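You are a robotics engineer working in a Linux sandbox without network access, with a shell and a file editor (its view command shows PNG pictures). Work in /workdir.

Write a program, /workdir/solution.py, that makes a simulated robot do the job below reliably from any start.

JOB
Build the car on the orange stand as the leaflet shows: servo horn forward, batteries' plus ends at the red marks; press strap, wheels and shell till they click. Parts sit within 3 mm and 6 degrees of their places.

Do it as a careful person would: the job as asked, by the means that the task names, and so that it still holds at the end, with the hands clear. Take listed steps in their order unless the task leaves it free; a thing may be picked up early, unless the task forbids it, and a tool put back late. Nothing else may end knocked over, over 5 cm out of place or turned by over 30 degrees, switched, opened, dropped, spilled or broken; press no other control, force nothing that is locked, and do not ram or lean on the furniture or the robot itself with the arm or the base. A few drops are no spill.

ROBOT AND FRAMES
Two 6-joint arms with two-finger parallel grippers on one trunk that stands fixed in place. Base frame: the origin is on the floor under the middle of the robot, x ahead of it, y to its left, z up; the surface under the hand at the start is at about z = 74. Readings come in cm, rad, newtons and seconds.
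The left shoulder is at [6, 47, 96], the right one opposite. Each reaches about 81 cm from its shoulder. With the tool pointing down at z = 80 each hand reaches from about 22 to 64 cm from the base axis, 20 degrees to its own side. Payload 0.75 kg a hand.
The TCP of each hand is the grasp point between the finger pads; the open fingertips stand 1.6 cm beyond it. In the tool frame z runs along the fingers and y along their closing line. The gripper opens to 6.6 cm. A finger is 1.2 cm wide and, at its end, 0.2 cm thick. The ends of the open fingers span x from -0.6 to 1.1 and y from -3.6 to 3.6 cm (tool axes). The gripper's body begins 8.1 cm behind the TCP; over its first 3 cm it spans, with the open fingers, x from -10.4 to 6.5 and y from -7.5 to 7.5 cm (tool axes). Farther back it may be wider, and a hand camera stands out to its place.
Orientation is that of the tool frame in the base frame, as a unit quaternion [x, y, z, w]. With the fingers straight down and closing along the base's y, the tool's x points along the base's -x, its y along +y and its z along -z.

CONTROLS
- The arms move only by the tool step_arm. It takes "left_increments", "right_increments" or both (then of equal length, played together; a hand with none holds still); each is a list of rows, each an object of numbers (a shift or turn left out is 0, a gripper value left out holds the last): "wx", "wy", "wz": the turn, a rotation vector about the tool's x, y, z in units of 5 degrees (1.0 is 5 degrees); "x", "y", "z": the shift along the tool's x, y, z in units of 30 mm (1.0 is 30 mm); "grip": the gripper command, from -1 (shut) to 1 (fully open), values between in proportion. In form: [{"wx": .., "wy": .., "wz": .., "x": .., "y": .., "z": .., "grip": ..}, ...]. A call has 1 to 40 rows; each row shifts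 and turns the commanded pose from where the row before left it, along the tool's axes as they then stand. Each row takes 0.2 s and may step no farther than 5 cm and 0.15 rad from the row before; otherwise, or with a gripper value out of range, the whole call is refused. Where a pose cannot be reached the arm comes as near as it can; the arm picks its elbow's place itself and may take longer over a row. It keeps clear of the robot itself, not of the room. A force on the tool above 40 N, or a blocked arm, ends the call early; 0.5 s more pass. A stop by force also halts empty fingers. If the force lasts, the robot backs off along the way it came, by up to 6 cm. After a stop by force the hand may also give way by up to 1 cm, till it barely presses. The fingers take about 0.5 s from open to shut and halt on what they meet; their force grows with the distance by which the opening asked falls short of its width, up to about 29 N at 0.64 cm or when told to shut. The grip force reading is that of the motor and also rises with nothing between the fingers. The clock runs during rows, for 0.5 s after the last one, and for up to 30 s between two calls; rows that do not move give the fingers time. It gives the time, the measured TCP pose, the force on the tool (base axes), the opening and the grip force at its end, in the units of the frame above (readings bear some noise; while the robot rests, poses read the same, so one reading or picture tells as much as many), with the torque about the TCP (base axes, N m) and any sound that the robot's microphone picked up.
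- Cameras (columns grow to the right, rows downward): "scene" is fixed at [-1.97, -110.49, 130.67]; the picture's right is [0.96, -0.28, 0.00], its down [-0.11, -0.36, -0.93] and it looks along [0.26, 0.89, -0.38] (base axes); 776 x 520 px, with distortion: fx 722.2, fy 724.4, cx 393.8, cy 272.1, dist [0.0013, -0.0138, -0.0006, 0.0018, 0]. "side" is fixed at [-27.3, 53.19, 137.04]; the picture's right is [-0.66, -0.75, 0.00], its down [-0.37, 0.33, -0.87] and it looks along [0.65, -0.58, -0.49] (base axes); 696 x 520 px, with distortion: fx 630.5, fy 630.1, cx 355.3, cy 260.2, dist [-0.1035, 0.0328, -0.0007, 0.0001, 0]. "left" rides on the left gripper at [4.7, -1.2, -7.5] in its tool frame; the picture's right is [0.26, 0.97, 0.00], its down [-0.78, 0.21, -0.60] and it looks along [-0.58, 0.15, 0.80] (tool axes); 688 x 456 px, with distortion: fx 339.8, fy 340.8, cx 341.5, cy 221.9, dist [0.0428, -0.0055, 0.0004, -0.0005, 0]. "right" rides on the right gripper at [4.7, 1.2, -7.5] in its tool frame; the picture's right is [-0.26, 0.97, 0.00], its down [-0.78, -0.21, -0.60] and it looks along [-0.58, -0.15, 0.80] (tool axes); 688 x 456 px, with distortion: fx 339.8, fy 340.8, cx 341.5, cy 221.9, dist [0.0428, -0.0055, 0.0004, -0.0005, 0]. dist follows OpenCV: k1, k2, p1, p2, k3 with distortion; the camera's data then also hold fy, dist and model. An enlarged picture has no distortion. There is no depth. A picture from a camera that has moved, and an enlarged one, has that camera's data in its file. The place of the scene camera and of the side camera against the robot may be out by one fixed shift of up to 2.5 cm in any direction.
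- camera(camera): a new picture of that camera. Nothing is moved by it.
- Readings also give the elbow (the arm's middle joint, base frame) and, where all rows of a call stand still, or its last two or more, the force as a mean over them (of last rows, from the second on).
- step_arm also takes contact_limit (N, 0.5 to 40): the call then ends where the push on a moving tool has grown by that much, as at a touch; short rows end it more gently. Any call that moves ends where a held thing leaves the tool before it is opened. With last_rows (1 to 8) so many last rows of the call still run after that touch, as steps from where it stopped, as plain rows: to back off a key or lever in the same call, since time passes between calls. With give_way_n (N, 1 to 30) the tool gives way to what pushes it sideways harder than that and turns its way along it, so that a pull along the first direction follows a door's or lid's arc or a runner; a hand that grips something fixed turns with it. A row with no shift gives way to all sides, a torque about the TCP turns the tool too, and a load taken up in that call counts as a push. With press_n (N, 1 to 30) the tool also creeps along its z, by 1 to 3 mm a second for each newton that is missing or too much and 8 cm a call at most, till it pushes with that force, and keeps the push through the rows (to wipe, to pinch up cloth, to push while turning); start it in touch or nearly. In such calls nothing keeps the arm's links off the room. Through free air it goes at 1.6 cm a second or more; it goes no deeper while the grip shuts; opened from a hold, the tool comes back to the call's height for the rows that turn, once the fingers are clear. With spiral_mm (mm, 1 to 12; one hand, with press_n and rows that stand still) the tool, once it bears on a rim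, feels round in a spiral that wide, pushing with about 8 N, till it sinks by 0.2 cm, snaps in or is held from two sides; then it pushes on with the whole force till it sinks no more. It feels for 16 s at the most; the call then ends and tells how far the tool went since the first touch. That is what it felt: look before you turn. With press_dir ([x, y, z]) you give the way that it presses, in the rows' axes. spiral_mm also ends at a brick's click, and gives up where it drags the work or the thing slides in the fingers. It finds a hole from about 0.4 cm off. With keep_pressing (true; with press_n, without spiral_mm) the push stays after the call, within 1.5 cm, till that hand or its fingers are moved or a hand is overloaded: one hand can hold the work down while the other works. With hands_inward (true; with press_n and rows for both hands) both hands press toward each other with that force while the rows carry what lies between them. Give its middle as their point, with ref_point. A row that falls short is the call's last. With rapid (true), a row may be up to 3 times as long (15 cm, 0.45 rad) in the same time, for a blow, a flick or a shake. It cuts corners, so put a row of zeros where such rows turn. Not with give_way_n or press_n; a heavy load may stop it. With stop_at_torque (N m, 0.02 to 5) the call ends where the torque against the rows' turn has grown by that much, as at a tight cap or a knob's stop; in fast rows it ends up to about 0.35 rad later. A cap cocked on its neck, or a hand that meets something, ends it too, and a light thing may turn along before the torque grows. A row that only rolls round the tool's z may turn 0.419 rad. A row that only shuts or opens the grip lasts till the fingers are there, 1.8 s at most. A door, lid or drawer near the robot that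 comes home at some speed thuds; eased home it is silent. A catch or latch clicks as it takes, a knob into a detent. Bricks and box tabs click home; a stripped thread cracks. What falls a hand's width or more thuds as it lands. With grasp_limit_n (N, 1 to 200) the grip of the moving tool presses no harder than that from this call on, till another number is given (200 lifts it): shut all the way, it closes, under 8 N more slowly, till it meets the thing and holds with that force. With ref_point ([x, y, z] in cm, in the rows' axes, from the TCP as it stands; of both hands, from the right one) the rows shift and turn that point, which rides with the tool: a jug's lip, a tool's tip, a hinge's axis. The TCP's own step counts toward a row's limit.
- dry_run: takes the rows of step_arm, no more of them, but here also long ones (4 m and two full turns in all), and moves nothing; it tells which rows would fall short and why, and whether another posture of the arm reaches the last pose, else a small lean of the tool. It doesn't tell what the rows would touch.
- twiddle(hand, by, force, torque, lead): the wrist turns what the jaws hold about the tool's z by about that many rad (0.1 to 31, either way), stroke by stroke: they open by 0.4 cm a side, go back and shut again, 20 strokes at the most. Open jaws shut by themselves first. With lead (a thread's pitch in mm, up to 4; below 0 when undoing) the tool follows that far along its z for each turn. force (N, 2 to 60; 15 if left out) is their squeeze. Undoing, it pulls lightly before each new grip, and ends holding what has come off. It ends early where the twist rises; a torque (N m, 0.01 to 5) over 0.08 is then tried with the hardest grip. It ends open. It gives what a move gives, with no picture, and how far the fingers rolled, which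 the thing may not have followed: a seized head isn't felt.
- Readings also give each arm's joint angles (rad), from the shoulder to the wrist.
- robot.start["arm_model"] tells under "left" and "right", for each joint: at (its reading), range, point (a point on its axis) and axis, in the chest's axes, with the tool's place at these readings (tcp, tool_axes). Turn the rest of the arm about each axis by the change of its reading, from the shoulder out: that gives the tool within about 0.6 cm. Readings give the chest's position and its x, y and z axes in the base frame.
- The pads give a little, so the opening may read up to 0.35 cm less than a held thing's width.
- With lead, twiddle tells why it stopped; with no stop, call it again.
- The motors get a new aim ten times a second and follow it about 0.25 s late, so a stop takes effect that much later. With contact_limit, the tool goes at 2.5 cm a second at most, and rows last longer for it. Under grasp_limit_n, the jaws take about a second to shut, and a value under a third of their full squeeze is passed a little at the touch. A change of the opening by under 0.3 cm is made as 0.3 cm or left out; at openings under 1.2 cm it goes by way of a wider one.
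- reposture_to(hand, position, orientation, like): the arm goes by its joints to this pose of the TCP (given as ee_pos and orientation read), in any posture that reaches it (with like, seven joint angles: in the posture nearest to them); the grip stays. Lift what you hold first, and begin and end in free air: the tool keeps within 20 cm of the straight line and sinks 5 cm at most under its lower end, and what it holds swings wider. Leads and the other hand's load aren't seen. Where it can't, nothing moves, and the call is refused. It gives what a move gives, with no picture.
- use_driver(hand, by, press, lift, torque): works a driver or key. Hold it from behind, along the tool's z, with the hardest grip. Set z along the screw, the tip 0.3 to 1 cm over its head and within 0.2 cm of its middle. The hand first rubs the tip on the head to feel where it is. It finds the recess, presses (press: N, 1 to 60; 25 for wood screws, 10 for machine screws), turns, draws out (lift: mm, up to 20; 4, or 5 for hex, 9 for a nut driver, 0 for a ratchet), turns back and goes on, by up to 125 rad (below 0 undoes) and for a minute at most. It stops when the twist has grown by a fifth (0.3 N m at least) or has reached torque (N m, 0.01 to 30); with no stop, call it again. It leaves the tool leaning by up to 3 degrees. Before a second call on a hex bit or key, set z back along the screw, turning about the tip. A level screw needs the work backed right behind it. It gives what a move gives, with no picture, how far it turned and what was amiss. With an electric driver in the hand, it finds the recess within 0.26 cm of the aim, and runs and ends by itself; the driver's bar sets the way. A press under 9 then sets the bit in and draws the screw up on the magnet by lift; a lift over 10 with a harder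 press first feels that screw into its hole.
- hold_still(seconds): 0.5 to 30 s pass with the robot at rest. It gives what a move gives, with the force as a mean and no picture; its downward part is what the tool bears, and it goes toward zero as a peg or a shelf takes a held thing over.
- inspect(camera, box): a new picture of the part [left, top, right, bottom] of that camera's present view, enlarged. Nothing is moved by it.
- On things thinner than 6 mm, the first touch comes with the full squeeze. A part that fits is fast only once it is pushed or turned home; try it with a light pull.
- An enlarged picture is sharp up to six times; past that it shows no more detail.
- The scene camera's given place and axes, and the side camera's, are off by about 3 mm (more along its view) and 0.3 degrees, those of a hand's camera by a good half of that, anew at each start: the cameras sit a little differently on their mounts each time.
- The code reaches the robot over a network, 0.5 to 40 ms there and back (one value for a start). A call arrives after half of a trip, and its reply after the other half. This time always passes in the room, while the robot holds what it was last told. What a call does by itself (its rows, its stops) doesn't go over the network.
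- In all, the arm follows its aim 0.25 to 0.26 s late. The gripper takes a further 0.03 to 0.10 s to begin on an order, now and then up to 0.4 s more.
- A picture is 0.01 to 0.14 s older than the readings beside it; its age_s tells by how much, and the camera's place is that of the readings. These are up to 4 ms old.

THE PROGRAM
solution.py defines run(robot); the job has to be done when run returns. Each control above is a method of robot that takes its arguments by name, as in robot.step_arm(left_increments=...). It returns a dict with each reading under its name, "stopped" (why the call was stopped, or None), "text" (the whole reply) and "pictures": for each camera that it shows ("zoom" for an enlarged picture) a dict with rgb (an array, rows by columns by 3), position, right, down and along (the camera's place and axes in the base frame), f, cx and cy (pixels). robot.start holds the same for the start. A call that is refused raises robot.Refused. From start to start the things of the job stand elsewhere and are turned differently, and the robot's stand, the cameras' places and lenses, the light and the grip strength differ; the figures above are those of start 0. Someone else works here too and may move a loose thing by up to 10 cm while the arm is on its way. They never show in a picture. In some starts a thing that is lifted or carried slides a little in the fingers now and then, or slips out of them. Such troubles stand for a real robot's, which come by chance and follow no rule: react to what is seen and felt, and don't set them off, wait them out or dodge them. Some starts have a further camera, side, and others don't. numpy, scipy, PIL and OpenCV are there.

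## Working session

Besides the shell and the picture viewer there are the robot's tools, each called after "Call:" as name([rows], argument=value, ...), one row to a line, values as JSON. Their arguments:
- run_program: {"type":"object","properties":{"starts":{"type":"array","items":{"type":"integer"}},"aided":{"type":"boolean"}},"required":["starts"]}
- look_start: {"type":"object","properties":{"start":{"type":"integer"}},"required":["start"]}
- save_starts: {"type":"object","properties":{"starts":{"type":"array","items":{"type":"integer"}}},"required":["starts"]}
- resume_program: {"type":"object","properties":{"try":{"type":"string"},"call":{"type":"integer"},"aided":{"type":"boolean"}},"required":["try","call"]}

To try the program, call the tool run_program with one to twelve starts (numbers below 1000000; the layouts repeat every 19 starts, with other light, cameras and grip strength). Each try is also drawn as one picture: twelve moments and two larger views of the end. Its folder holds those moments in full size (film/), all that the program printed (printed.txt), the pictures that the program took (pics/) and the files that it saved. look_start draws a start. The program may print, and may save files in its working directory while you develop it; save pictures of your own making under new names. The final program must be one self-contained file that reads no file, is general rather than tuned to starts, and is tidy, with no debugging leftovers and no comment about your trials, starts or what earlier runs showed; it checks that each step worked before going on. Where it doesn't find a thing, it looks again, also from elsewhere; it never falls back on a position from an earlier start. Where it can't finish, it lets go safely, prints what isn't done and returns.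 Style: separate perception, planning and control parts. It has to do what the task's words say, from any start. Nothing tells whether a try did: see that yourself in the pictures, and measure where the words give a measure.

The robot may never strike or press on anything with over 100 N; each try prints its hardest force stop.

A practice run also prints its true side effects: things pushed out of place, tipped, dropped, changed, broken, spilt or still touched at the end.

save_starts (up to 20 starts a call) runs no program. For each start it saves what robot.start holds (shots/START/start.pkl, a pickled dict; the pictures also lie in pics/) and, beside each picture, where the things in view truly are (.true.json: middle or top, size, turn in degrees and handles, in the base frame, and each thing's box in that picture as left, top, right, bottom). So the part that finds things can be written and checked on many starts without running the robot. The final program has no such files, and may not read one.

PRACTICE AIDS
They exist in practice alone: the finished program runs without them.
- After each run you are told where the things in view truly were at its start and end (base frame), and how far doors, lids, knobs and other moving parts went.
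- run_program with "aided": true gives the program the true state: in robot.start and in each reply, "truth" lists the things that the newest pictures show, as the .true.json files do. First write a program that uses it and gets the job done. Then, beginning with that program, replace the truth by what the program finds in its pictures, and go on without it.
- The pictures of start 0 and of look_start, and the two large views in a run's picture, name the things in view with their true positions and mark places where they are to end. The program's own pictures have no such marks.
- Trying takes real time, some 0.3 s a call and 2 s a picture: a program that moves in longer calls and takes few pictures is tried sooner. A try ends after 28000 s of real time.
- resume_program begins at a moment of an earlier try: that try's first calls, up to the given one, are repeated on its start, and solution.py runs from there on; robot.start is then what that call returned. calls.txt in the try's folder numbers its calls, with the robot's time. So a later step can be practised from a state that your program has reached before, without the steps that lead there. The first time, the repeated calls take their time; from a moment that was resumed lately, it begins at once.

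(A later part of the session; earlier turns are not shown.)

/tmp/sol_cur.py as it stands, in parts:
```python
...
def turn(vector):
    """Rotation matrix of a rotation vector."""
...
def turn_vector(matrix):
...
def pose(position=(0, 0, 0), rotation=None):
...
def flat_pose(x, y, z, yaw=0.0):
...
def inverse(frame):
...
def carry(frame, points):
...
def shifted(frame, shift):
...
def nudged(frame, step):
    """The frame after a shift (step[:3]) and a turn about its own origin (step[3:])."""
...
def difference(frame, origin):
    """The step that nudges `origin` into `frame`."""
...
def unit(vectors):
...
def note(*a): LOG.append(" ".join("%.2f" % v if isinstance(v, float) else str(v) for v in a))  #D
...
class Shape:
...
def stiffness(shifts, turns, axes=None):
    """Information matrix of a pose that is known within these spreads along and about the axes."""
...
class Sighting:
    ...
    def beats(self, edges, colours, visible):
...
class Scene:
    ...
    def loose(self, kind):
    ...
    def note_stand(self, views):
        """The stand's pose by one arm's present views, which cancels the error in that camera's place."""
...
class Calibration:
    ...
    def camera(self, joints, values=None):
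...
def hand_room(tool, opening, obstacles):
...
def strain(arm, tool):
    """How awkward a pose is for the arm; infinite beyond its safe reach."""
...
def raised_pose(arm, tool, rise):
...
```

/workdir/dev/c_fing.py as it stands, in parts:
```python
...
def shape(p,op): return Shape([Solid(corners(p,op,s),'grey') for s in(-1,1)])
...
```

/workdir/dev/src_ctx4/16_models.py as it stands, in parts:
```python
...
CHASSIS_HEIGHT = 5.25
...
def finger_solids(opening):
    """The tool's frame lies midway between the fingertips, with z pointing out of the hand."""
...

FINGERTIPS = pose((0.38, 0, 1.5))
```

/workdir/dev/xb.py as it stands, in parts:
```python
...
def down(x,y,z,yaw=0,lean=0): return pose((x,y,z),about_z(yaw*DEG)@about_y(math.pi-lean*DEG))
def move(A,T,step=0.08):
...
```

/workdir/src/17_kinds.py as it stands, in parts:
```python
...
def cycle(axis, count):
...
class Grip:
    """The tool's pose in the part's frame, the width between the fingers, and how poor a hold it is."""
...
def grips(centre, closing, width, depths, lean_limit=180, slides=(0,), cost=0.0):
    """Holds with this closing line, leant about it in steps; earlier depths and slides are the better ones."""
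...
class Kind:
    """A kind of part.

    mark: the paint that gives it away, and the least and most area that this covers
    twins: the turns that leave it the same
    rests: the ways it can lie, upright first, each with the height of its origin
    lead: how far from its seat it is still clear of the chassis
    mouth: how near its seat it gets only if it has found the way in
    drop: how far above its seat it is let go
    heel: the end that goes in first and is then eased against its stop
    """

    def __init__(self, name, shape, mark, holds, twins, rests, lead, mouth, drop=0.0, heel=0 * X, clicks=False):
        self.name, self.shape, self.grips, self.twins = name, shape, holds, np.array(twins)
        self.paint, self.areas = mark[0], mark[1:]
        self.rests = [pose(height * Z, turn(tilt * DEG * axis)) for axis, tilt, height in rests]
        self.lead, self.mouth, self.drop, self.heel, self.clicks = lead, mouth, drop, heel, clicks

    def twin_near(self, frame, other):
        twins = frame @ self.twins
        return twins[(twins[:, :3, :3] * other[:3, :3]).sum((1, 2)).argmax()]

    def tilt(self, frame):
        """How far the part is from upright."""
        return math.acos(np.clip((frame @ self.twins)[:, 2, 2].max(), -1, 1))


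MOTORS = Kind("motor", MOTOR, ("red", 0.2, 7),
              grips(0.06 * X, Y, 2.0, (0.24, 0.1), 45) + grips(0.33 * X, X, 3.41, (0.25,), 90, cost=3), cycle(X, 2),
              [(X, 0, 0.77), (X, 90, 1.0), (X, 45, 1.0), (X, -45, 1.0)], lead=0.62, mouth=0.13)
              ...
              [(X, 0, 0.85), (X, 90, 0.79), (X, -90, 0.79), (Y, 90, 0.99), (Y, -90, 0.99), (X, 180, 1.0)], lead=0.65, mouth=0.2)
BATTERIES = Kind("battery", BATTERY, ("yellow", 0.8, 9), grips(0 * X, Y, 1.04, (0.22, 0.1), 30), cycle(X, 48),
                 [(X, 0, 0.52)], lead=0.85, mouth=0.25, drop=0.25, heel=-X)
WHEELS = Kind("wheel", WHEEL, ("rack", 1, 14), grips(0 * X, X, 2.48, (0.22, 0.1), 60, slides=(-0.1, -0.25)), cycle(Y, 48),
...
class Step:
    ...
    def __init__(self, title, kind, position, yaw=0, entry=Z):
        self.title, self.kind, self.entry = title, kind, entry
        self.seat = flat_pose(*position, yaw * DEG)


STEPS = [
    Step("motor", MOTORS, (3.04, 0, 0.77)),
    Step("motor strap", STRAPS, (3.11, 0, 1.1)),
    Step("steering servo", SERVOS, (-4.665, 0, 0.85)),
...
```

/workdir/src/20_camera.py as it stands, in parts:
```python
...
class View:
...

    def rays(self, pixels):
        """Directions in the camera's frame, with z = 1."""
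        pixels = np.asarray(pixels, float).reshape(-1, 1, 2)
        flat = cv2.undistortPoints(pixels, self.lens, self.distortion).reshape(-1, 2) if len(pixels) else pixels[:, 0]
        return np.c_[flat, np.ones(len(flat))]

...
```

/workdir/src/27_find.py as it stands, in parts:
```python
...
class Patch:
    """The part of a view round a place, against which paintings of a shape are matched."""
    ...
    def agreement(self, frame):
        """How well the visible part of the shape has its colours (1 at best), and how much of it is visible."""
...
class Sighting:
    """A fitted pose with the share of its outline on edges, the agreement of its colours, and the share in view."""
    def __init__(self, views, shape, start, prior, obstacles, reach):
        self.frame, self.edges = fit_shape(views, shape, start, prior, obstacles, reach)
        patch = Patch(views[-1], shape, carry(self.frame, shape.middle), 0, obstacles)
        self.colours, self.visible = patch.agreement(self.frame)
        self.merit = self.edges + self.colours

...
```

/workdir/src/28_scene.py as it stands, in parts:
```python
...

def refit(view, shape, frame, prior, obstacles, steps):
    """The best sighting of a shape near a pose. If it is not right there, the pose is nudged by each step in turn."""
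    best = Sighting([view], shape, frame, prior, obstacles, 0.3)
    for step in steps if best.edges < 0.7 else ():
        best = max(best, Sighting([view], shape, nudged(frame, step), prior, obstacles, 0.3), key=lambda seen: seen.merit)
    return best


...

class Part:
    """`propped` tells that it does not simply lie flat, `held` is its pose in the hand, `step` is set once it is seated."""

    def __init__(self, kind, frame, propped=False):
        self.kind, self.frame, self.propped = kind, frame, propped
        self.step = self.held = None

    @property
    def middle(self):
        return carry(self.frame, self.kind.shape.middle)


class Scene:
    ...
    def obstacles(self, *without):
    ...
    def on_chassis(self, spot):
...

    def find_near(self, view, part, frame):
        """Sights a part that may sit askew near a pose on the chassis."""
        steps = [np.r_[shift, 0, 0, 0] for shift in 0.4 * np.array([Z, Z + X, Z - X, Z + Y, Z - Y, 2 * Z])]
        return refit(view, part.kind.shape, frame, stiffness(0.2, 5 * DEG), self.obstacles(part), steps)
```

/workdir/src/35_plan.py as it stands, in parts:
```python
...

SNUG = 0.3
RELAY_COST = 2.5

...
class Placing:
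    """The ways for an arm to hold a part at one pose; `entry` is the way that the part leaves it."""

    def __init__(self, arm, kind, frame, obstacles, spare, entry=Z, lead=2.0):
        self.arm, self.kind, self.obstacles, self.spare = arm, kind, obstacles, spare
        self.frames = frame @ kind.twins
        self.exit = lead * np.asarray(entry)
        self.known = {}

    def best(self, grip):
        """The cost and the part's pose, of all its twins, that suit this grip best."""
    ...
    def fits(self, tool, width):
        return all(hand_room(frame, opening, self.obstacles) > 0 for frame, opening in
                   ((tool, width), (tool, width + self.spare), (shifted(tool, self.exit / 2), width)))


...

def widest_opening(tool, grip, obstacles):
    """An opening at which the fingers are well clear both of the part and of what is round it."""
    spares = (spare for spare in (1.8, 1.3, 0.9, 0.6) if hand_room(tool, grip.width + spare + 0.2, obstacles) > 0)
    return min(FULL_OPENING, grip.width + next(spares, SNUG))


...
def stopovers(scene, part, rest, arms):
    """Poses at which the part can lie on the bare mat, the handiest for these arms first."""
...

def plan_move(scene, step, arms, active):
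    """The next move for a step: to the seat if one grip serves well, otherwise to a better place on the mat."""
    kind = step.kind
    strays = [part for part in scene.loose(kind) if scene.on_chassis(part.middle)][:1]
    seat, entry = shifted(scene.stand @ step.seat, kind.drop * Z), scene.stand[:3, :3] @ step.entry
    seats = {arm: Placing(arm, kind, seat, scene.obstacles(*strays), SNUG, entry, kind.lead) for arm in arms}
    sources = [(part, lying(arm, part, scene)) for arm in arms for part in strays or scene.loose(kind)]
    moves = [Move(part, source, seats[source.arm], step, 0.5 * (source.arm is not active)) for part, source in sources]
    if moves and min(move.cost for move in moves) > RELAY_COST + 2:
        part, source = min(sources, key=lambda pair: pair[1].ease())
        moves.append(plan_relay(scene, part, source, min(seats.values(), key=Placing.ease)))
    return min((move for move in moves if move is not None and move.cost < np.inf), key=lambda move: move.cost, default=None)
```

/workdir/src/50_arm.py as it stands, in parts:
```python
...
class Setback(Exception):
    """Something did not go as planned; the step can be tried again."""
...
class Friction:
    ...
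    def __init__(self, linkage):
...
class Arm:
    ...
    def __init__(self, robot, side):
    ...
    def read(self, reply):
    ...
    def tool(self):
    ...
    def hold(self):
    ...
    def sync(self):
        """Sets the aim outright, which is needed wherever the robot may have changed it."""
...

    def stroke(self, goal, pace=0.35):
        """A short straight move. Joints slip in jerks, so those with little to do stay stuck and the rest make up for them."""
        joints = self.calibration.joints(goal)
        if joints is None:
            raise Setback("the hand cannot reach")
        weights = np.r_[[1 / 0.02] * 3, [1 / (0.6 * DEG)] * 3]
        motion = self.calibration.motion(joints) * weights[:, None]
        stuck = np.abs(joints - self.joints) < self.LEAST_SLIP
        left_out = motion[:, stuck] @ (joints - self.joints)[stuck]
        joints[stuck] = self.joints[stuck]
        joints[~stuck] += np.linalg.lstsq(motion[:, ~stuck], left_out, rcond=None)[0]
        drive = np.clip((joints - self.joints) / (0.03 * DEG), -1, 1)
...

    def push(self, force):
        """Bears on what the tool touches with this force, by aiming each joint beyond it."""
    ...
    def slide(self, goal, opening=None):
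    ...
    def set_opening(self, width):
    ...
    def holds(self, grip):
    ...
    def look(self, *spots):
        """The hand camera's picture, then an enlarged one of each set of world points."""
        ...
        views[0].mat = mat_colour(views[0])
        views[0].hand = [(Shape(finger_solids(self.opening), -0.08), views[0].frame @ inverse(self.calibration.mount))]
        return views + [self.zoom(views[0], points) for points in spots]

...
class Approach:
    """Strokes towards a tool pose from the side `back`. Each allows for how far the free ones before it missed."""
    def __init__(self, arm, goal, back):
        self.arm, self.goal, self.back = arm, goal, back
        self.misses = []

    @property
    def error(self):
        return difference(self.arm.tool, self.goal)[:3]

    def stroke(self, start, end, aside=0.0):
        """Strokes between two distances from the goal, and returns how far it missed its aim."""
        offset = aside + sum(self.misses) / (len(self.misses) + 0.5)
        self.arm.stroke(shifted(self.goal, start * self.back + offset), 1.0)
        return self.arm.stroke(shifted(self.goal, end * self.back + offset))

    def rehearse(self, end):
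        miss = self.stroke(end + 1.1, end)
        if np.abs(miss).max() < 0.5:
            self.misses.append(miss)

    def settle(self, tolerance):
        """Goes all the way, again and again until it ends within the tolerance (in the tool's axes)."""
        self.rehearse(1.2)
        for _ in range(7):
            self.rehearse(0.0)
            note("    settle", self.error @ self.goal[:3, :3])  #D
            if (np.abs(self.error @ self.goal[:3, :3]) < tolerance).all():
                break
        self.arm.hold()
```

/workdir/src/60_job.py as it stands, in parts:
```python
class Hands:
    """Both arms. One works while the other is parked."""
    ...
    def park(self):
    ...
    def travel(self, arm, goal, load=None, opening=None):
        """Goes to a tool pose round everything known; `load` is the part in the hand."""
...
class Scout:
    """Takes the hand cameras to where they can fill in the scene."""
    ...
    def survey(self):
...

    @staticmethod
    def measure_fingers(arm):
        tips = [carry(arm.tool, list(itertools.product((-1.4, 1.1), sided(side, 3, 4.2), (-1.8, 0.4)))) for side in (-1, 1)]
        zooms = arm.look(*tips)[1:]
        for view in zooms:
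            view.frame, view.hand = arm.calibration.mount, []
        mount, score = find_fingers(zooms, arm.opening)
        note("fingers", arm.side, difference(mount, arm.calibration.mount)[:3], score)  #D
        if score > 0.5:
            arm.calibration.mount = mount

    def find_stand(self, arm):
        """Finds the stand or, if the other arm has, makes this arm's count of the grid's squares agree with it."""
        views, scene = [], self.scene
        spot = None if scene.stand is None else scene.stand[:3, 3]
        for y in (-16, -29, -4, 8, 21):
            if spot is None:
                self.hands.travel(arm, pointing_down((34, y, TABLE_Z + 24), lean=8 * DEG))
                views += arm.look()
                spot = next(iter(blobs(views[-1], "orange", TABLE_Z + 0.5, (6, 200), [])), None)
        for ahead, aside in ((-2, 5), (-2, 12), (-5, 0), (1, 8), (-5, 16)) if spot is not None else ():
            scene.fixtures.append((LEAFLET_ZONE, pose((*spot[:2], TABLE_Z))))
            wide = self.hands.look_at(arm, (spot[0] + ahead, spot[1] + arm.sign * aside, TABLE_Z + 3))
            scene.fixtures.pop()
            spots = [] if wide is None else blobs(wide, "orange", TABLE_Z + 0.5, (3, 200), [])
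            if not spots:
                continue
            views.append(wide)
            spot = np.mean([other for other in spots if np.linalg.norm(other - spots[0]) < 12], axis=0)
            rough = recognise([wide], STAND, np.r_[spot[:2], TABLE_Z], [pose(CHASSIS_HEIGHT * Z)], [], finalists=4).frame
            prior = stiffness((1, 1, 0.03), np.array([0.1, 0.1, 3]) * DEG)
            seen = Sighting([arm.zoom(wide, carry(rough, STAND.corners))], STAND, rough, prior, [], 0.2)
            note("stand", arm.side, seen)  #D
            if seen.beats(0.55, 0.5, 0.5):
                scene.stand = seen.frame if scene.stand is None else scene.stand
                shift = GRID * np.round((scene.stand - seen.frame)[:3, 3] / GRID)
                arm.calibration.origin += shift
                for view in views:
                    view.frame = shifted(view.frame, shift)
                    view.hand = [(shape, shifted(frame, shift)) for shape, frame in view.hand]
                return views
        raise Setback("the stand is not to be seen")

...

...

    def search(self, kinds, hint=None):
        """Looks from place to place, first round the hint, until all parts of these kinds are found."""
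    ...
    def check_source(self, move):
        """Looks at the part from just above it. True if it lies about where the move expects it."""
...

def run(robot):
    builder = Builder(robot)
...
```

```bash
cd /workdir; rm -rf dev/src_ctx5; cp -r src dev/src_ctx5; python - <<'EOF'
import re
def sub(path, old, new, count=1):
    s=open(path).read()
    assert s.count(old)>=1, (path, old)
    open(path,'w').write(s.replace(old,new) if count==0 else s.replace(old,new,count))
k='src/17_kinds.py'
sub(k,'''    drop: how far above its seat it is let go
    heel: the end that goes in first and is then eased against its stop
''','''    poise: its pose from the seat when it is let go, if it is laid in one end first
''')
sub(k,'lead, mouth, drop=0.0, heel=0 * X, clicks=False):','lead, mouth=0.0, poise=None, clicks=False):')
sub(k,'self.lead, self.mouth, self.drop, self.heel, self.clicks = lead, mouth, drop, heel, clicks','self.lead, self.mouth, self.poise, self.clicks = lead, mouth, poise, clicks')
sub(k,'(0.24, 0.1), 45)','(0.12, 0.0), 45)')
sub(k,'''grips(0 * X, Y, 1.04, (0.22, 0.1), 30), cycle(X, 48),
                 [(X, 0, 0.52)], lead=0.85, mouth=0.25, drop=0.25, heel=-X)''','''grips(0 * X, Y, 1.04, (0.15, 0.0, -0.1), 30), cycle(X, 48),
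                 [(X, 0, 0.52)], lead=1.0, poise=pose((0.2, 0, 0.42), turn(-7.5 * DEG * Y)))''')
sub(k,'(3.04, 0, 0.77)','(3.09, 0, 0.84)')
sub(k,'(3.11, 0, 1.1)','(3.11, 0, 1.16)')
sub(k,'''        self.seat = flat_pose(*position, yaw * DEG)
''','''        self.seat = flat_pose(*position, yaw * DEG)
        self.release = self.seat if kind.poise is None else self.seat @ kind.poise
''')
sub(k,'''    def tilt(self, frame):''','''    def misfit(self, frame, other):
        """How far apart two poses of the part are, and by what angle."""
        step = difference(self.twin_near(frame, other), other)
        if len(self.twins) > 2:
            axis = unit(other[:3, :3] @ turn_vector(self.twins[1, :3, :3]))
            step[3:] -= (step[3:] @ axis) * axis
        return np.linalg.norm(step[:3]), np.linalg.norm(step[3:])

    def tilt(self, frame):''')
sub('src/16_models.py','''FINGERTIPS = pose''','''def finger_mask(opening):
    """What the fingers hide from their camera."""
    return Shape(finger_solids(opening + 0.1)[::2] + finger_solids(opening + 0.7)[1::2], -0.02)


FINGERTIPS = pose''')
f='src/27_find.py'
sub(f,'''        patch = Patch(views[-1], shape, carry(self.frame, shape.middle), 0, obstacles)
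        self.colours, self.visible = patch.agreement(self.frame)
''','''        patches = [Patch(view, shape, carry(self.frame, shape.middle), 0, obstacles) for view in views]
        self.colours, self.visible = max((patch.agreement(self.frame) for patch in patches), key=lambda pair: pair[1])
''')
f='src/28_scene.py'
s=open(f).read()
a=s.index('def refit(');b=s.index('class Part:')
s=s[:a]+'''def refit(views, shape, frame, prior, obstacles, steps):
    """A sighting of a shape at a pose, unless it is seen clearly better after one of these steps."""
    first = Sighting(views, shape, frame, prior, obstacles, 0.3)
    others = [Sighting(views, shape, nudged(frame, step), prior, obstacles, 0.3) for step in steps if first.edges < 0.75]
    return max([first] + [seen for seen in others if seen.edges > first.edges + 0.1], key=lambda seen: seen.merit)


def find_held(view, part, tool):
    """Sights a part between the fingers, where it can slide and swivel but not move along their closing line."""
    axes = tool[:3, :3]
    prior = stiffness((0.2, 0.04, 0.1), np.array([1, 3, 1.5]) * DEG, axes)
    steps = [np.r_[axes @ (x, 0, z), swivel * DEG * axes[:, 1]]
             for x, z, swivel in itertools.product((-0.4, 0, 0.4), (-0.4, 0, 0.4), (-12, 0, 12))]
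    return refit([view], part.kind.shape, tool @ part.held, prior, [], steps)


'''+s[b:]
s=s.replace('''    def find_near(self, view, part, frame):''','''    def find_near(self, views, part, frame):''').replace('return refit(view, part.kind.shape, frame, stiffness(0.2, 5 * DEG)','return refit(views, part.kind.shape, frame, stiffness(0.2, 5 * DEG)')
open(f,'w').write(s)

p='src/35_plan.py'
sub(p,'''    def __init__(self, arm, kind, frame, obstacles, spare, entry=Z, lead=2.0):
        self.arm, self.kind, self.obstacles, self.spare = arm, kind, obstacles, spare''','''    def __init__(self, arm, kind, frame, obstacles, spare, entry=Z, lead=2.0, margin=0.0):
        self.arm, self.kind, self.obstacles, self.spare, self.margin = arm, kind, obstacles, spare, margin''')
sub(p,'self.obstacles) > 0 for frame, opening in','self.obstacles) > self.margin for frame, opening in')
sub(p,'''def widest_opening(tool, grip, obstacles):''','''def widest_opening(tool, grip, obstacles, least=SNUG):''')
sub(p,'next(spares, SNUG))','next(spares, least))')
sub(p,'''    seat, entry = shifted(scene.stand @ step.seat, kind.drop * Z), scene.stand[:3, :3] @ step.entry
    seats = {arm: Placing(arm, kind, seat, scene.obstacles(*strays), SNUG, entry, kind.lead) for arm in arms}
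''','''    seat, entry = scene.stand @ step.release, scene.stand[:3, :3] @ step.entry
    seats = {arm: Placing(arm, kind, seat, scene.obstacles(*strays), LET_GO, entry, kind.lead, 0.06) for arm in arms}
''')
sub(p,'SNUG = 0.3\n','SNUG, LET_GO = 0.3, 0.18\n')
sub(p,'''def plan_move(''','''def plan_put_down(scene, move):
    """Where the part can be laid with the hold that it has now, if need be with a little fall; None if nowhere."""
    arm, part = move.arm, move.part
    grip = Grip(inverse(part.held), move.grip.width, 0)
    places = [[] if scene.on_chassis(move.source[:3, 3]) else [move.source]]
    for frames in itertools.chain(places, (list(itertools.islice(stopovers(scene, part, rest, [arm]), 72)) for rest in part.kind.rests)):
        for lift in (0, 0.25, 0.5):
            options = [Placing(arm, part.kind, shifted(frame, lift * Z), scene.obstacles(part), SNUG).best(grip) for frame in frames]
            if any(cost < np.inf for cost, _ in options):
                return min(options, key=lambda option: option[0])[1]
    return None


def plan_move(''')

a='src/50_arm.py'
sub(a,'views[0].hand = [(Shape(finger_solids(self.opening), -0.08), ','views[0].hand = [(finger_mask(self.opening + 0.15), ')
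sub(a,'def stroke(self, goal, pace=0.35):','def stroke(self, goal, pace=0.22):')
EOF
sed -n '/^class Approach/,$p' src/50_arm.py | head -5
```

```text
class Approach:
    """Strokes towards a tool pose from the side `back`. Each allows for how far the free ones before it missed."""

    def __init__(self, arm, goal, back):
        self.arm, self.goal, self.back = arm, goal, back
```

```bash
cd /workdir; python - <<'EOF'
def sub(path, old, new):
    s=open(path).read()
    assert s.count(old)>=1, (path, old)
    open(path,'w').write(s.replace(old,new,1))
a='src/50_arm.py'
sub(a,'views[0].hand = [(finger_mask(self.opening + 0.15), ','views[0].hand = [(Shape(finger_solids(self.opening), -0.08), ')
sub('src/16_models.py','''def finger_mask(opening):
    """What the fingers hide from their camera."""
    return Shape(finger_solids(opening + 0.1)[::2] + finger_solids(opening + 0.7)[1::2], -0.02)''','''def finger_mask(width):
    """What the fingers hide from their camera while they hold a thing of this width."""
    return Shape(finger_solids(width + 0.1)[::2] + finger_solids(width + 0.7)[1::2], -0.02)''')
s=open(a).read()
s=s[:s.index('    def rehearse(self, end):')]+'''    def rehearse(self, end):
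        miss = self.stroke(end + 1.1, end)
        if np.abs(miss).max() < 0.5:
            self.misses.append(miss)

    def settle(self, tolerance):
        """Goes all the way, again and again until it ends within the tolerance (in the tool's axes)."""
        for _ in range(7):
            self.rehearse(0.0)
            note("    settle", self.error @ self.goal[:3, :3])  #D
            if (np.abs(self.error @ self.goal[:3, :3]) < tolerance).all():
                break
        self.arm.hold()


'''
s=s.replace('''        self.misses = []

    @property
    def error(self):
        return difference(self.arm.tool, self.goal)[:3]
''','''        self.misses = []

    @property
    def error(self):
        return difference(self.arm.tool, self.goal)[:3]

    @property
    def gap(self):
        return self.error @ self.back
''')
open(a,'w').write(s)

j='src/60_job.py'
s=open(j).read()
a0=s.index('    @staticmethod\n    def check_hold(')
s=s[:a0]+'''    @staticmethod
    def check_hold(move):
        """Measures how the part lies in the hand, and returns the views."""
        arm, part = move.arm, move.part
        if not arm.holds(move.grip):
            raise Setback(f"the {part.kind.name} has left the hand")
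        wide = arm.look()[0]
        tool = wide.frame @ inverse(arm.calibration.mount)
        wide.hand = [(finger_mask(move.grip.width), tool)]
        zoom = arm.zoom(wide, carry(tool @ part.held, 1.5 * part.kind.shape.corners))
        seen = find_held(zoom, part, tool)
        KEEP.append(("hold", part.kind.name, zoom, seen.frame, tool @ part.held))  #D
        change = difference(inverse(tool) @ seen.frame, part.held); note("  hold", change[:3], change[3:] / DEG, seen.edges, seen.colours, seen.visible)  #D
        if seen.edges < 0.45:
            raise Setback(f"the {part.kind.name} is not to be seen in the hand")
        part.held, part.frame = inverse(tool) @ seen.frame, seen.frame
        return [wide, zoom]

    def sight_seats(self, arm, seats):
        """Sights parts near their seats from here and from one side. Each view is set right by the stand in it."""
        scene, zooms = self.scene, {part: [] for part in seats}
        aside = shifted(arm.tool @ pose(1.5 * X), 8 * arm.sign * Y + 3 * Z)
        looks = []
        for tool in (None, raised_pose(arm, aside, 0.01)):
            if tool is not None:
                self.hands.travel(arm, tool)
            views = arm.look(*[carry(scene.stand @ step.seat, 1.5 * part.kind.shape.corners) for part, step in seats.items()])
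            looks.append((scene.note_stand(views[:2]), views[1:]))
        for stand, views in looks:
            for part, view in zip(seats, views):
                view.reframe(scene.stand @ inverse(stand))
                zooms[part].append(view)
        sightings = {part: scene.find_near(zooms[part], part, scene.stand @ step.seat) for part, step in seats.items()}
        for part, seen in sightings.items(): KEEP.extend(("seat", part.kind.name, v, seen.frame) for v in zooms[part])  #D
        return sightings


# ======================================================================================
# Control: the job
# ======================================================================================

class Lost(Setback):
    """A part is not where it was thought to be."""

    def __init__(self, part):
        super().__init__(f"the {part.kind.name} is not where it was")
        self.part = part


class Builder:
    ATTEMPTS = 14
    PUSHES = 8, 11, 14, 17, 20, 24, 28
    FEELERS = 0.08 * np.array([[(0, 0), (0, 0), (1, 0), (-1, 0)], [(0, 0), (0, 1), (0, -1), (0, 0)],
                               [(0, 0), (1, 1), (-1, -1), (1, -1)], [(0, 0), (-1, 1), (2, 0), (-2, 0)]])

    def __init__(self, robot):
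        self.scene = Scene()
        self.hands = Hands(robot, self.scene)
        self.scout = Scout(self.hands)
        self.move = None

    def undone(self):
        return [step for step in STEPS if not any(part.step is step for part in self.scene.parts)]

    def build(self):
        """Works at the first step that is not done, until none is left."""
        self.scout.survey()
        attempts, setback = dict.fromkeys(STEPS, 0), None
        while self.undone():
            step = self.undone()[0]
            attempts[step] += 1
            if attempts[step] > self.ATTEMPTS:
                raise Setback(f"{step.title}: {setback or 'it does not sit right'}")
            try:
                if setback is not None:
                    self.recover(setback)
                setback = None
                self.advance(step)
            except Setback as trouble:
                note("!!", type(trouble).__name__, trouble, "call", len(TRACE))  #D
                setback = trouble

    def advance(self, step):
        """Makes one move towards a step, or goes on with the one that is under way."""
        if self.move is None:
            if not self.scene.loose(step.kind):
                self.scout.search([step.kind])
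            move = plan_move(self.scene, step, self.hands.arms, self.hands.active)
            if move is None:
                self.scene.parts = [part for part in self.scene.parts if part not in self.scene.loose(step.kind) or part.propped]
                raise Setback(f"no {step.kind.name} can be reached")
            note("##", step.title, move.arm.side, move.step is not None, "from", move.source[:3, 3], "to", move.target[:3, 3], "cost", move.cost, "call", len(TRACE))  #D
            self.pick(move)
        if self.move.step is None:
            self.set_down(self.move)
        else:
            self.fit(self.move)

    def recover(self, setback):
        """Gets the hand free after a setback. A part that is gone is sought; one that gives trouble twice is laid down."""
        arm, move = self.hands.active, self.move
        arm.sync()
        lost = setback.part if isinstance(setback, Lost) else None
        if move is not None and arm.holds(move.grip):
            move.mishaps += 1
            if move.mishaps > 1:
                self.give_up(move)
        elif move is not None:
            lost, self.move = move.part, None
            lost.frame, lost.held = arm.tool @ lost.held, None
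        if arm.tool[2, 3] < TABLE_Z + CHASSIS_HEIGHT + 4:
            arm.slide(raised_pose(arm, arm.tool, 2.5))
        if lost in self.scene.parts:
            self.scene.parts.remove(lost)
            self.scout.search([lost.kind], lost.middle)

    def give_up(self, move):
        """Turns a move into one that lays the part down again."""
        target = plan_put_down(self.scene, move)
        move.target, move.step = move.source if target is None else target, None

    # ---- taking a part and putting it down

    def pick(self, move):
        arm, part, grip = move.arm, move.part, move.grip
        self.hands.travel(arm, move.source @ grip.frame @ pose(-3.5 * Z), opening=FULL_OPENING)
        there = self.scout.check_source(move)
        if there is None:
            raise Lost(part)
        if not there:
            raise Setback(f"the {part.kind.name} has moved")
        tool = move.source @ grip.frame
        opening = widest_opening(tool, grip, self.scene.obstacles(part))
        arm.slide(tool @ pose(-2.3 * Z), opening)
        approach = Approach(arm, tool, -tool[:3, 2])
        approach.rehearse(1.2)
        for tries_left in (2, 1, 0):
            approach.settle((0.15, min(0.1, (opening - grip.width) / 3), 0.1))
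            arm.set_opening(0)
            note("  grasp", arm.opening, grip.width, "from", opening, approach.error @ tool[:3, :3])  #D
            if not arm.holds(grip):
                arm.set_opening(opening)
                raise Setback(f"the fingers missed the {part.kind.name}")
            if approach.gap > -0.14 or not tries_left:
                break
            arm.set_opening(opening)
        offset = difference(inverse(arm.tool) @ move.source, inverse(grip.frame)) * (1, 0, 1, 0, 1, 0)
        part.held, self.move = nudged(inverse(grip.frame), offset), move
        arm.slide(raised_pose(arm, arm.tool, 2.2))

    def let_go(self, move):
        arm, part = move.arm, move.part
        part.frame, part.held, self.move = arm.tool @ part.held, None, None
        arm.set_opening(max(arm.opening + 0.33, widest_opening(arm.tool, move.grip, self.scene.obstacles(part), LET_GO)))
        arm.slide(raised_pose(arm, arm.tool, 3.0))
        arm.set_opening(FULL_OPENING)

    def set_down(self, move):
        arm, part = move.arm, move.part
        self.hands.travel(arm, raised_pose(arm, move.target @ inverse(part.held), 2.3), part)
        self.scout.check_hold(move)
        approach = Approach(arm, move.target @ inverse(part.held), Z)
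        approach.rehearse(1.2)
        approach.settle(0.2)
        part.propped = part.propped and part.kind.misfit(move.target, move.source)[0] < 0.6
        self.let_go(move)

    # ---- fitting a part

    def fit(self, move):
        arm, part, step, kind = move.arm, move.part, move.step, move.part.kind
        entry = self.scene.stand[:3, :3] @ step.entry
        hover = shifted(move.target @ inverse(part.held), (kind.lead + 0.45) * entry)
        self.hands.travel(arm, raised_pose(arm, hover, 1.5), part)
        for feelers in self.FEELERS:
            arm.slide(shifted(move.target @ inverse(part.held), (kind.lead + 0.45) * entry))
            stand = self.scene.note_stand(self.scout.check_hold(move))
            move.target = kind.twin_near(stand @ step.release, move.target)
            approach = Approach(arm, move.target @ inverse(part.held), entry)
            note("  room", hand_room(approach.goal, move.grip.width, self.scene.obstacles(part)), strain(arm, approach.goal))  #D
            if hand_room(approach.goal, move.grip.width, self.scene.obstacles(part)) < -0.08 or strain(arm, approach.goal) == np.inf:
                break
            arm.heard = ""
            approach.rehearse(kind.lead + 0.1)
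            if self.peck(move, approach, feelers) if kind.poise is None else self.lay_in(move, approach):
                self.let_go(move)
                return self.confirm(arm, part, step)
            approach.stroke(kind.lead + 1.2, kind.lead + 0.5)
        move.mishaps += 1
        raise Setback(f"the {kind.name} does not go in")

    def peck(self, move, approach, feelers):
        """Pecks round the seat until the part is in its mouth, and takes it home. False if it would not go."""
        arm, kind, entry = move.arm, move.part.kind, approach.back
        sideways = np.array([self.scene.stand[:3, 0], np.cross(entry, self.scene.stand[:3, 0])])
        for feeler in feelers:
            try:
                approach.rehearse(kind.lead + 0.1)
                approach.stroke(kind.lead + 1.2, kind.mouth / 3, feeler @ sideways)
                note("    peck", approach.error, approach.misses[-2:])  #D
                arm.push(-5 * entry)
                note("    push", approach.error, arm.reply[arm.side + "_force"], arm.heard)  #D
                for force in self.PUSHES if kind.clicks and approach.gap < kind.mouth else ():
                    if not arm.clicked:
                        arm.push(-force * entry)
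                        note("    press", force, approach.error, arm.reply[arm.side + "_force"], arm.heard)  #D
            except Interrupted as stop:
                note("    stop", stop)  #D
                if not arm.holds(move.grip):
                    raise
                arm.sync()
            arm.hold()
            if arm.clicked or approach.gap < kind.mouth and (not kind.clicks or self.is_fast(approach)):
                return True
        return False

    @staticmethod
    def is_fast(approach):
        """Tries with a light pull whether a part that gave no click holds all the same."""
        deepest = approach.gap
        approach.arm.stroke(shifted(approach.arm.tool, 0.7 * approach.back))
        note("    pull", approach.error)  #D
        approach.arm.hold()
        return approach.gap < min(deepest, 0.15) + 0.15

    @staticmethod
    def lay_in(move, approach):
        """Lowers a tilted part into its bay and eases its low end against the stop there. False if it did not get there."""
        arm, heel = move.arm, -unit(move.target[:3, 0] * (1, 1, 0))
        for _ in range(2):
            approach.settle((0.1, 0.08, 0.15))
            for force in (3, 5, 7):
                if force < 7 or approach.error @ heel < 0.12:
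                    arm.push(force * heel)
                    note("    heel", force, approach.error @ np.c_[heel, np.cross(Z, heel), Z])  #D
            arm.hold()
            along, across, above = approach.error @ np.c_[heel, np.cross(Z, heel), Z]
            if 0.03 < along < 0.4 and abs(across) < 0.13 and above < 0.2:
                return True
        return False

    def confirm(self, arm, part, step):
        """Looks at the part just fitted and at its fellows. One that is not right counts as loose, to be taken up again."""
        scene, kind, clicked = self.scene, part.kind, arm.clicked
        part.step, part.frame, part.propped = step, scene.stand @ step.seat, True
        fellows = [other for other in scene.parts if other.kind is kind and other.step and not kind.clicks and other is not part]
        sightings = self.scout.sight_seats(arm, {other: other.step for other in [part] + fellows})
        for other, seen in sightings.items():
            distance, angle = kind.misfit(seen.frame, other.frame)
            note("  seated", other.step.title, (inverse(scene.stand) @ seen.frame)[:3, 3] - other.step.seat[:3, 3], angle / DEG, seen.edges, seen.colours, seen.visible)  #D
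            limits = (0.4, 10 * DEG) if kind.clicks else (0.22, 4 * DEG)
            if clicked or seen.visible < 0.15:
                continue
            if not seen.beats(0.5, 0.2, 0.15):
                scene.parts.remove(other)
            elif distance > limits[0] or angle > limits[1]:
                other.step, other.frame = None, seen.frame

    def withdraw(self):
        """Lays down whatever is in the hand, and gets the hands clear."""
        if self.move is not None:
            self.give_up(self.move)
            self.set_down(self.move)
        if self.hands.active is not None:
            self.hands.park()


'''+s[s.index('def run(robot):'):]
s=s.replace('''                    view.frame = shifted(view.frame, shift)
                    view.hand = [(shape, shifted(frame, shift)) for shape, frame in view.hand]
''','''                    view.reframe(pose(shift))
''')
open(j,'w').write(s)
sub('src/20_camera.py','''    def rays(self, pixels):''','''    def reframe(self, change):
        self.frame, self.hand = change @ self.frame, [(shape, change @ frame) for shape, frame in self.hand]

    def rays(self, pixels):''')
EOF
cd dev && python -c "import ld; print('ok')"; cat ../solution.py
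```

```text
ok
import sys; sys.path.insert(0,'/workdir/dev')
from x1 import run
```

Call:
run_program(starts=[1,4,17], aided=true)

```text
start 1: the program ran to its end; ended at 1047 s after 634 calls; force stops 1, the hardest at 41 N; side effects: none; picture: runs/025_start1/film.png
truly, at the start (base frame, cm): club motor middle [48.4, 16.8, 74.8], turned -90.0 degrees; steering servo middle [49.4, -0.9, 74.9], turned -79.0 degrees; race battery middle [58.5, -29.6, 74.9], turned 90.0 degrees; race battery middle [58.5, -33.8, 74.9], turned 90.0 degrees; race battery middle [58.5, -38.0, 74.9], turned 90.0 degrees; race battery middle [58.5, -42.2, 74.9], turned 90.0 degrees; motor strap middle [62.2, 11.6, 74.6], turned 51.0 degrees; race wheel middle [44.5, -29.7, 75.6], turned 0.0 degrees; race wheel middle [44.5, -34.3, 75.6], turned 0.0 degrees; race wheel middle [44.5, 4.3, 75.6], turned 180.0 degrees; race wheel middle [44.5, -0.3, 75.6], turned 180.0 degrees; blue body shell middle [53.3, 26.9, 75.9], turned -73.0 degrees; model car leaflet middle [70.7, -19.7, 88.3], turned -88.0 degrees
truly, at the end (base frame, cm): club motor middle [57.2, -15.0, 80.0], turned -180.0 degrees; steering servo middle [49.0, -15.0, 80.2], turned 90.0 degrees; race battery middle [52.8, -17.1, 79.8], turned -90.0 degrees; race battery middle [52.7, -15.7, 79.8], turned 89.0 degrees; race battery middle [52.8, -12.9, 79.8], turned 90.0 degrees; race battery middle [52.7, -14.3, 79.8], turned -90.0 degrees; motor strap middle [56.8, -15.0, 80.4], turned 90.0 degrees; race wheel middle [49.1, -18.0, 80.0], turned 0.0 degrees; race wheel middle [58.5, -18.0, 80.0], turned 0.0 degrees; race wheel middle [58.5, -12.0, 80.0], turned -180.0 degrees; race wheel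 middle [49.1, -12.0, 80.0], turned -180.0 degrees; blue body shell middle [53.3, 26.9, 75.9], turned -73.0 degrees
Stopped: body shell: no shell can be reached
Not done: body shell
time 411 sim 1046.5 moves 14 setbacks ['Setback no shell can be reached call 403', 'Setback no shell can be reached call 406', 'Setback no shell can be reached call 408', 'Setback no shell can be reached call 410', 'Setback no shell can be reached call 412', 'Setback no shell can be reached call 414']

start 4: the program ran to its end; ended at 941 s after 530 calls; force stops 11, the hardest at 40 N; side effects: kit cell is still touched; picture: runs/025_start4/film.png
truly, at the start (base frame, cm): club motor middle [27.8, 23.4, 74.8], turned -47.0 degrees; steering servo middle [39.9, 9.2, 74.9], turned -14.0 degrees; race battery middle [43.5, -19.6, 74.9], turned 90.0 degrees; race battery middle [43.5, -23.8, 74.9], turned 90.0 degrees; race battery middle [43.5, -28.0, 74.9], turned 90.0 degrees; race battery middle [43.5, -32.2, 74.9], turned 90.0 degrees; motor strap middle [26.9, -1.1, 74.6], turned -51.0 degrees; race wheel middle [29.5, -19.7, 75.6], turned 0.0 degrees; race wheel middle [29.5, -24.3, 75.6], turned 0.0 degrees; race wheel middle [29.5, 14.3, 75.6], turned -180.0 degrees; race wheel middle [29.5, 9.7, 75.6], turned -180.0 degrees; blue body shell middle [46.4, 27.0, 75.9], turned 107.0 degrees; model car leaflet middle [55.8, -5.7, 88.3], turned -91.0 degrees
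truly, at the end (base frame, cm): club motor middle [42.2, -5.0, 80.0], turned 180.0 degrees; steering servo middle [34.1, -5.0, 80.2], turned 90.0 degrees; race battery middle [27.7, -49.9, 96.9], turned 89.0 degrees; race battery middle [37.7, -5.7, 79.8], turned 89.0 degrees; race battery middle [34.4, 1.1, 74.5], turned -107.0 degrees; race battery middle [37.8, -7.1, 79.8], turned -90.0 degrees; motor strap middle [41.8, -5.0, 80.4], turned -91.0 degrees; race wheel middle [29.5, -19.7, 75.6], turned 0.0 degrees; race wheel middle [29.5, -24.3, 75.6], turned 0.0 degrees; race wheel middle [29.5, 14.3, 75.6], turned -180.0 degrees; race wheel middle [29.5, 9.7, 75.6], turned -180.0 degrees; blue body shell middle [46.4, 27.0, 75.9], turned 107.0 degrees; white paint pot middle [53.8, -52.8, 76.2], turned -87.0 degrees; green paint pot middle [53.0, -58.0, 76.2], turned -85.0 degrees; junior prize cup middle [46.5, -72.5, 78.9], turned -81.0 degrees; red paint pot middle [58.5, -50.5, 76.2], turned -110.0 degrees
Stopped: battery in bay 3: stopped in row 26 (right hand): the force on the tool passed its limit at 40 N (the readings are from after the stop); the commanded pose is now the measured one
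Not done: battery in bay 3, battery in bay 4, front left wheel, rear left wheel, front right wheel, rear right wheel, body shell
time 324 sim 940.8 moves 20 setbacks ['Setback the fingers missed the battery call 277', 'Setback the battery has left the hand call 343', 'Interrupted stopped in row 14 (right hand): the', 'Interrupted stopped in row 26 (right hand): the', 'Interrupted stopped in row 26 (right hand): the', 'Interrupted stopped in row 26 (right hand): the']

start 17: the program ran to its end; ended at 1007 s after 645 calls; force stops 0; side effects: none; picture: runs/025_start17/film.png
truly, at the start (base frame, cm): club motor middle [24.2, 6.7, 74.8], turned -21.0 degrees; steering servo middle [41.4, 18.4, 74.9], turned 35.0 degrees; race battery middle [43.5, -14.6, 74.9], turned 90.0 degrees; race battery middle [43.5, -18.8, 74.9], turned 90.0 degrees; race battery middle [43.5, -23.0, 74.9], turned 90.0 degrees; race battery middle [43.5, -27.2, 74.9], turned 90.0 degrees; motor strap middle [32.5, 10.1, 74.6], turned 79.0 degrees; race wheel middle [29.5, -14.7, 75.6], turned 0.0 degrees; race wheel middle [29.5, -19.3, 75.6], turned 0.0 degrees; race wheel middle [29.5, 19.3, 75.6], turned -180.0 degrees; race wheel middle [29.5, 14.7, 75.6], turned -180.0 degrees; blue body shell middle [34.9, 35.1, 75.9], turned -122.0 degrees; model car leaflet middle [55.5, -2.4, 88.3], turned -88.0 degrees
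truly, at the end (base frame, cm): club motor middle [42.2, 0.0, 80.0], turned 180.0 degrees; race battery middle [37.8, 0.7, 79.8], turned -90.0 degrees; race battery middle [37.7, -0.7, 79.8], turned 90.0 degrees; race battery middle [37.7, 2.0, 79.8], turned 90.0 degrees; race battery middle [37.8, -2.0, 79.8], turned -90.0 degrees; motor strap middle [41.8, 0.0, 80.4], turned -90.0 degrees; race wheel middle [34.1, -3.0, 80.0], turned 0.0 degrees; race wheel middle [43.5, -3.0, 80.0], turned 0.0 degrees; race wheel middle [43.5, 3.0, 80.0], turned -180.0 degrees; race wheel middle [34.1, 3.0, 80.0], turned -180.0 degrees; blue body shell middle [38.7, 0.0, 81.1], turned 90.0 degrees; green paint pot middle [53.0, -53.0, 76.2], turned -85.0 degrees; white paint pot middle [53.8, -47.8, 76.2], turned -87.0 degrees; junior prize cup middle [46.5, -67.5, 78.9], turned -81.0 degrees; red paint pot middle [58.5, -45.5, 76.2], turned -110.0 degrees; yellow paint pot middle [58.0, -54.5, 76.2], turned -70.0 degrees
The car is built.
time 364 sim 1007.0 moves 18 setbacks ['Setback the fingers missed the motor call 75', 'Setback the fingers missed the motor call 109', 'Setback the fingers missed the motor call 132']
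```

```bash
cd /workdir; cut -c1-150 runs/025_start4/log.txt | grep -v "settle\|   see\|stand\|rack\|search" | sed -n '1,400p' | awk '/battery in bay 1/{p=1} p' | head -120
```

```text
## battery in bay 1 right True from [ 46.08 -32.2   74.92] to [40.05 -7.09 80.18] cost 0.85 call 133
  grasp 0.90 1.04 from 2.84 [-0.04  0.01 -0.  ]
  hold [ 0.02  0.01 -0.03] [ 0.05  0.13 -0.12] 0.90 0.18 0.99
  room 0.27 0.09
    heel 3 [ 0.21 -0.03  0.12]
    heel 5 [0.23 0.   0.14]
  seated battery in bay 1 [-0.06  0.01  0.03] 1.46 0.93 0.66 0.97
## battery in bay 3 right True from [ 46.08 -19.61  74.92] to [40.04 -4.34 80.19] cost 0.46 call 161
  grasp 0.90 1.04 from 2.84 [-0.12 -0.03 -0.01]
  hold [ 0.05  0.01 -0.05] [ 0.01  0.4  -0.24] 0.93 0.32 0.99
  room 0.18 0.28
    heel 3 [ 0.23 -0.05  0.2 ]
    heel 5 [ 0.26 -0.01  0.23]
    heel 3 [0.2  0.05 0.16]
    heel 5 [0.24 0.09 0.2 ]
  hold [-0.    0.   -0.01] [ 0.01  0.72 -0.03] 0.91 0.42 0.99
  room 0.18 0.24
    heel 3 [0.22 0.01 0.21]
    heel 5 [0.24 0.05 0.34]
    heel 3 [ 0.18 -0.01  0.11]
    heel 5 [0.2  0.02 0.15]
  hold [ 0.01  0.   -0.01] [ 0.02  0.28 -0.01] 0.90 0.31 0.99
  room 0.16 0.22
    heel 3 [ 0.2  -0.02  0.12]
    heel 5 [0.26 0.08 0.29]
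    heel 3 [0.17 0.05 0.06]
    heel 5 [0.19 0.07 0.07]
  seated battery in bay 3 [-0.04 -0.02  0.05] 2.13 0.94 0.71 0.99
  seated battery in bay 1 [-0.03 -0.01 -0.  ] 1.61 0.97 0.68 0.98
## battery in bay 2 right True from [ 46.08 -23.81  74.92] to [40.45 -5.69 80.18] cost 0.60 call 232
  grasp 0.90 1.04 from 2.84 [-0.11  0.02  0.04]
  hold [ 0.02  0.01 -0.01] [ 0.    0.08 -0.03] 0.83 0.38 1.00
  room 0.17 0.43
    heel 3 [ 0.21 -0.03  0.02]
    heel 5 [ 0.21 -0.01  0.01]
  seated battery in bay 2 [-0.02  0.04 -0.  ] 1.11 0.83 0.70 0.98
  seated battery in bay 3 [-0.03 -0.17  0.07] 3.49 0.24 -0.43 0.99
  seated battery in bay 1 [-0.03 -0.05  0.1 ] 0.83 0.79 0.66 1.00
## battery in bay 3 right True from [ 46.08 -27.99  74.92] to [40.01 -4.33 80.18] cost 0.47 call 256
  grasp 0.00 1.04 from 2.84 [ 0.12 -0.24 -0.68]
!! Setback the fingers missed the battery call 277
## battery in bay 3 right True from [ 46.11 -28.03  74.92] to [40.01 -4.33 80.18] cost 0.47 call 278
  grasp 0.86 1.04 from 2.84 [ 0.13 -0.38 -0.37]
  hold [-0.04  0.02 -0.03] [ 0.01 -0.52 -0.2 ] 0.88 0.23 0.97
  room 0.35 0.43
    heel 3 [0.31 0.02 0.32]
    heel 5 [0.6  0.01 0.32]
    heel 3 [0.32 0.04 0.24]
    heel 5 [0.58 0.03 0.23]
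!! Setback the battery has left the hand call 343
## battery in bay 3 right True from [36.96  1.16 74.52] to [40.03 -4.32 80.18] cost 1.15 call 365
!! Interrupted stopped in row 14 (right hand): the force on the tool passed its limit at 40 N (the readings are from after the stop); the commanded po
## battery in bay 3 right True from [36.96  1.16 74.52] to [40.03 -4.32 80.18] cost 1.15 call 368
!! Interrupted stopped in row 26 (right hand): the force on the tool passed its limit at 40 N (the readings are from after the stop); the commanded po
## battery in bay 3 right True from [36.96  1.16 74.52] to [40.03 -4.32 80.18] cost 1.15 call 370
!! Interrupted stopped in row 26 (right hand): the force on the tool passed its limit at 40 N (the readings are from after the stop); the commanded po
## battery in bay 3 right True from [36.96  1.16 74.52] to [40.03 -4.32 80.18] cost 1.15 call 372
!! Interrupted stopped in row 26 (right hand): the force on the tool passed its limit at 40 N (the readings are from after the stop); the commanded po
## battery in bay 3 right True from [36.96  1.16 74.52] to [40.03 -4.32 80.18] cost 1.15 call 374
!! Interrupted stopped in row 19 (right hand): the force on the tool passed its limit at 40 N (the readings are from after the stop); the commanded po
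## battery in bay 3 right True from [36.96  1.16 74.52] to [40.03 -4.32 80.18] cost 1.15 call 376
!! Interrupted stopped in row 26 (right hand): the force on the tool passed its limit at 40 N (the readings are from after the stop); the commanded po
## battery in bay 3 right True from [36.96  1.16 74.52] to [40.03 -4.32 80.18] cost 1.15 call 378
!! Interrupted stopped in row 26 (right hand): the force on the tool passed its limit at 40 N (the readings are from after the stop); the commanded po
## battery in bay 3 right True from [36.96  1.16 74.52] to [40.03 -4.32 80.18] cost 1.15 call 380
!! Interrupted stopped in row 19 (right hand): the force on the tool passed its limit at 40 N (the readings are from after the stop); the commanded po
## battery in bay 3 right True from [36.96  1.16 74.52] to [40.03 -4.32 80.18] cost 1.15 call 382
!! Interrupted stopped in row 26 (right hand): the force on the tool passed its limit at 40 N (the readings are from after the stop); the commanded po
## battery in bay 3 right True from [36.96  1.16 74.52] to [40.03 -4.32 80.18] cost 1.15 call 384
!! Interrupted stopped in row 26 (right hand): the force on the tool passed its limit at 40 N (the readings are from after the stop); the commanded po
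## battery in bay 3 right True from [36.96  1.16 74.52] to [40.03 -4.32 80.18] cost 1.15 call 386
!! Interrupted stopped in row 26 (right hand): the force on the tool passed its limit at 40 N (the readings are from after the stop); the commanded po
```

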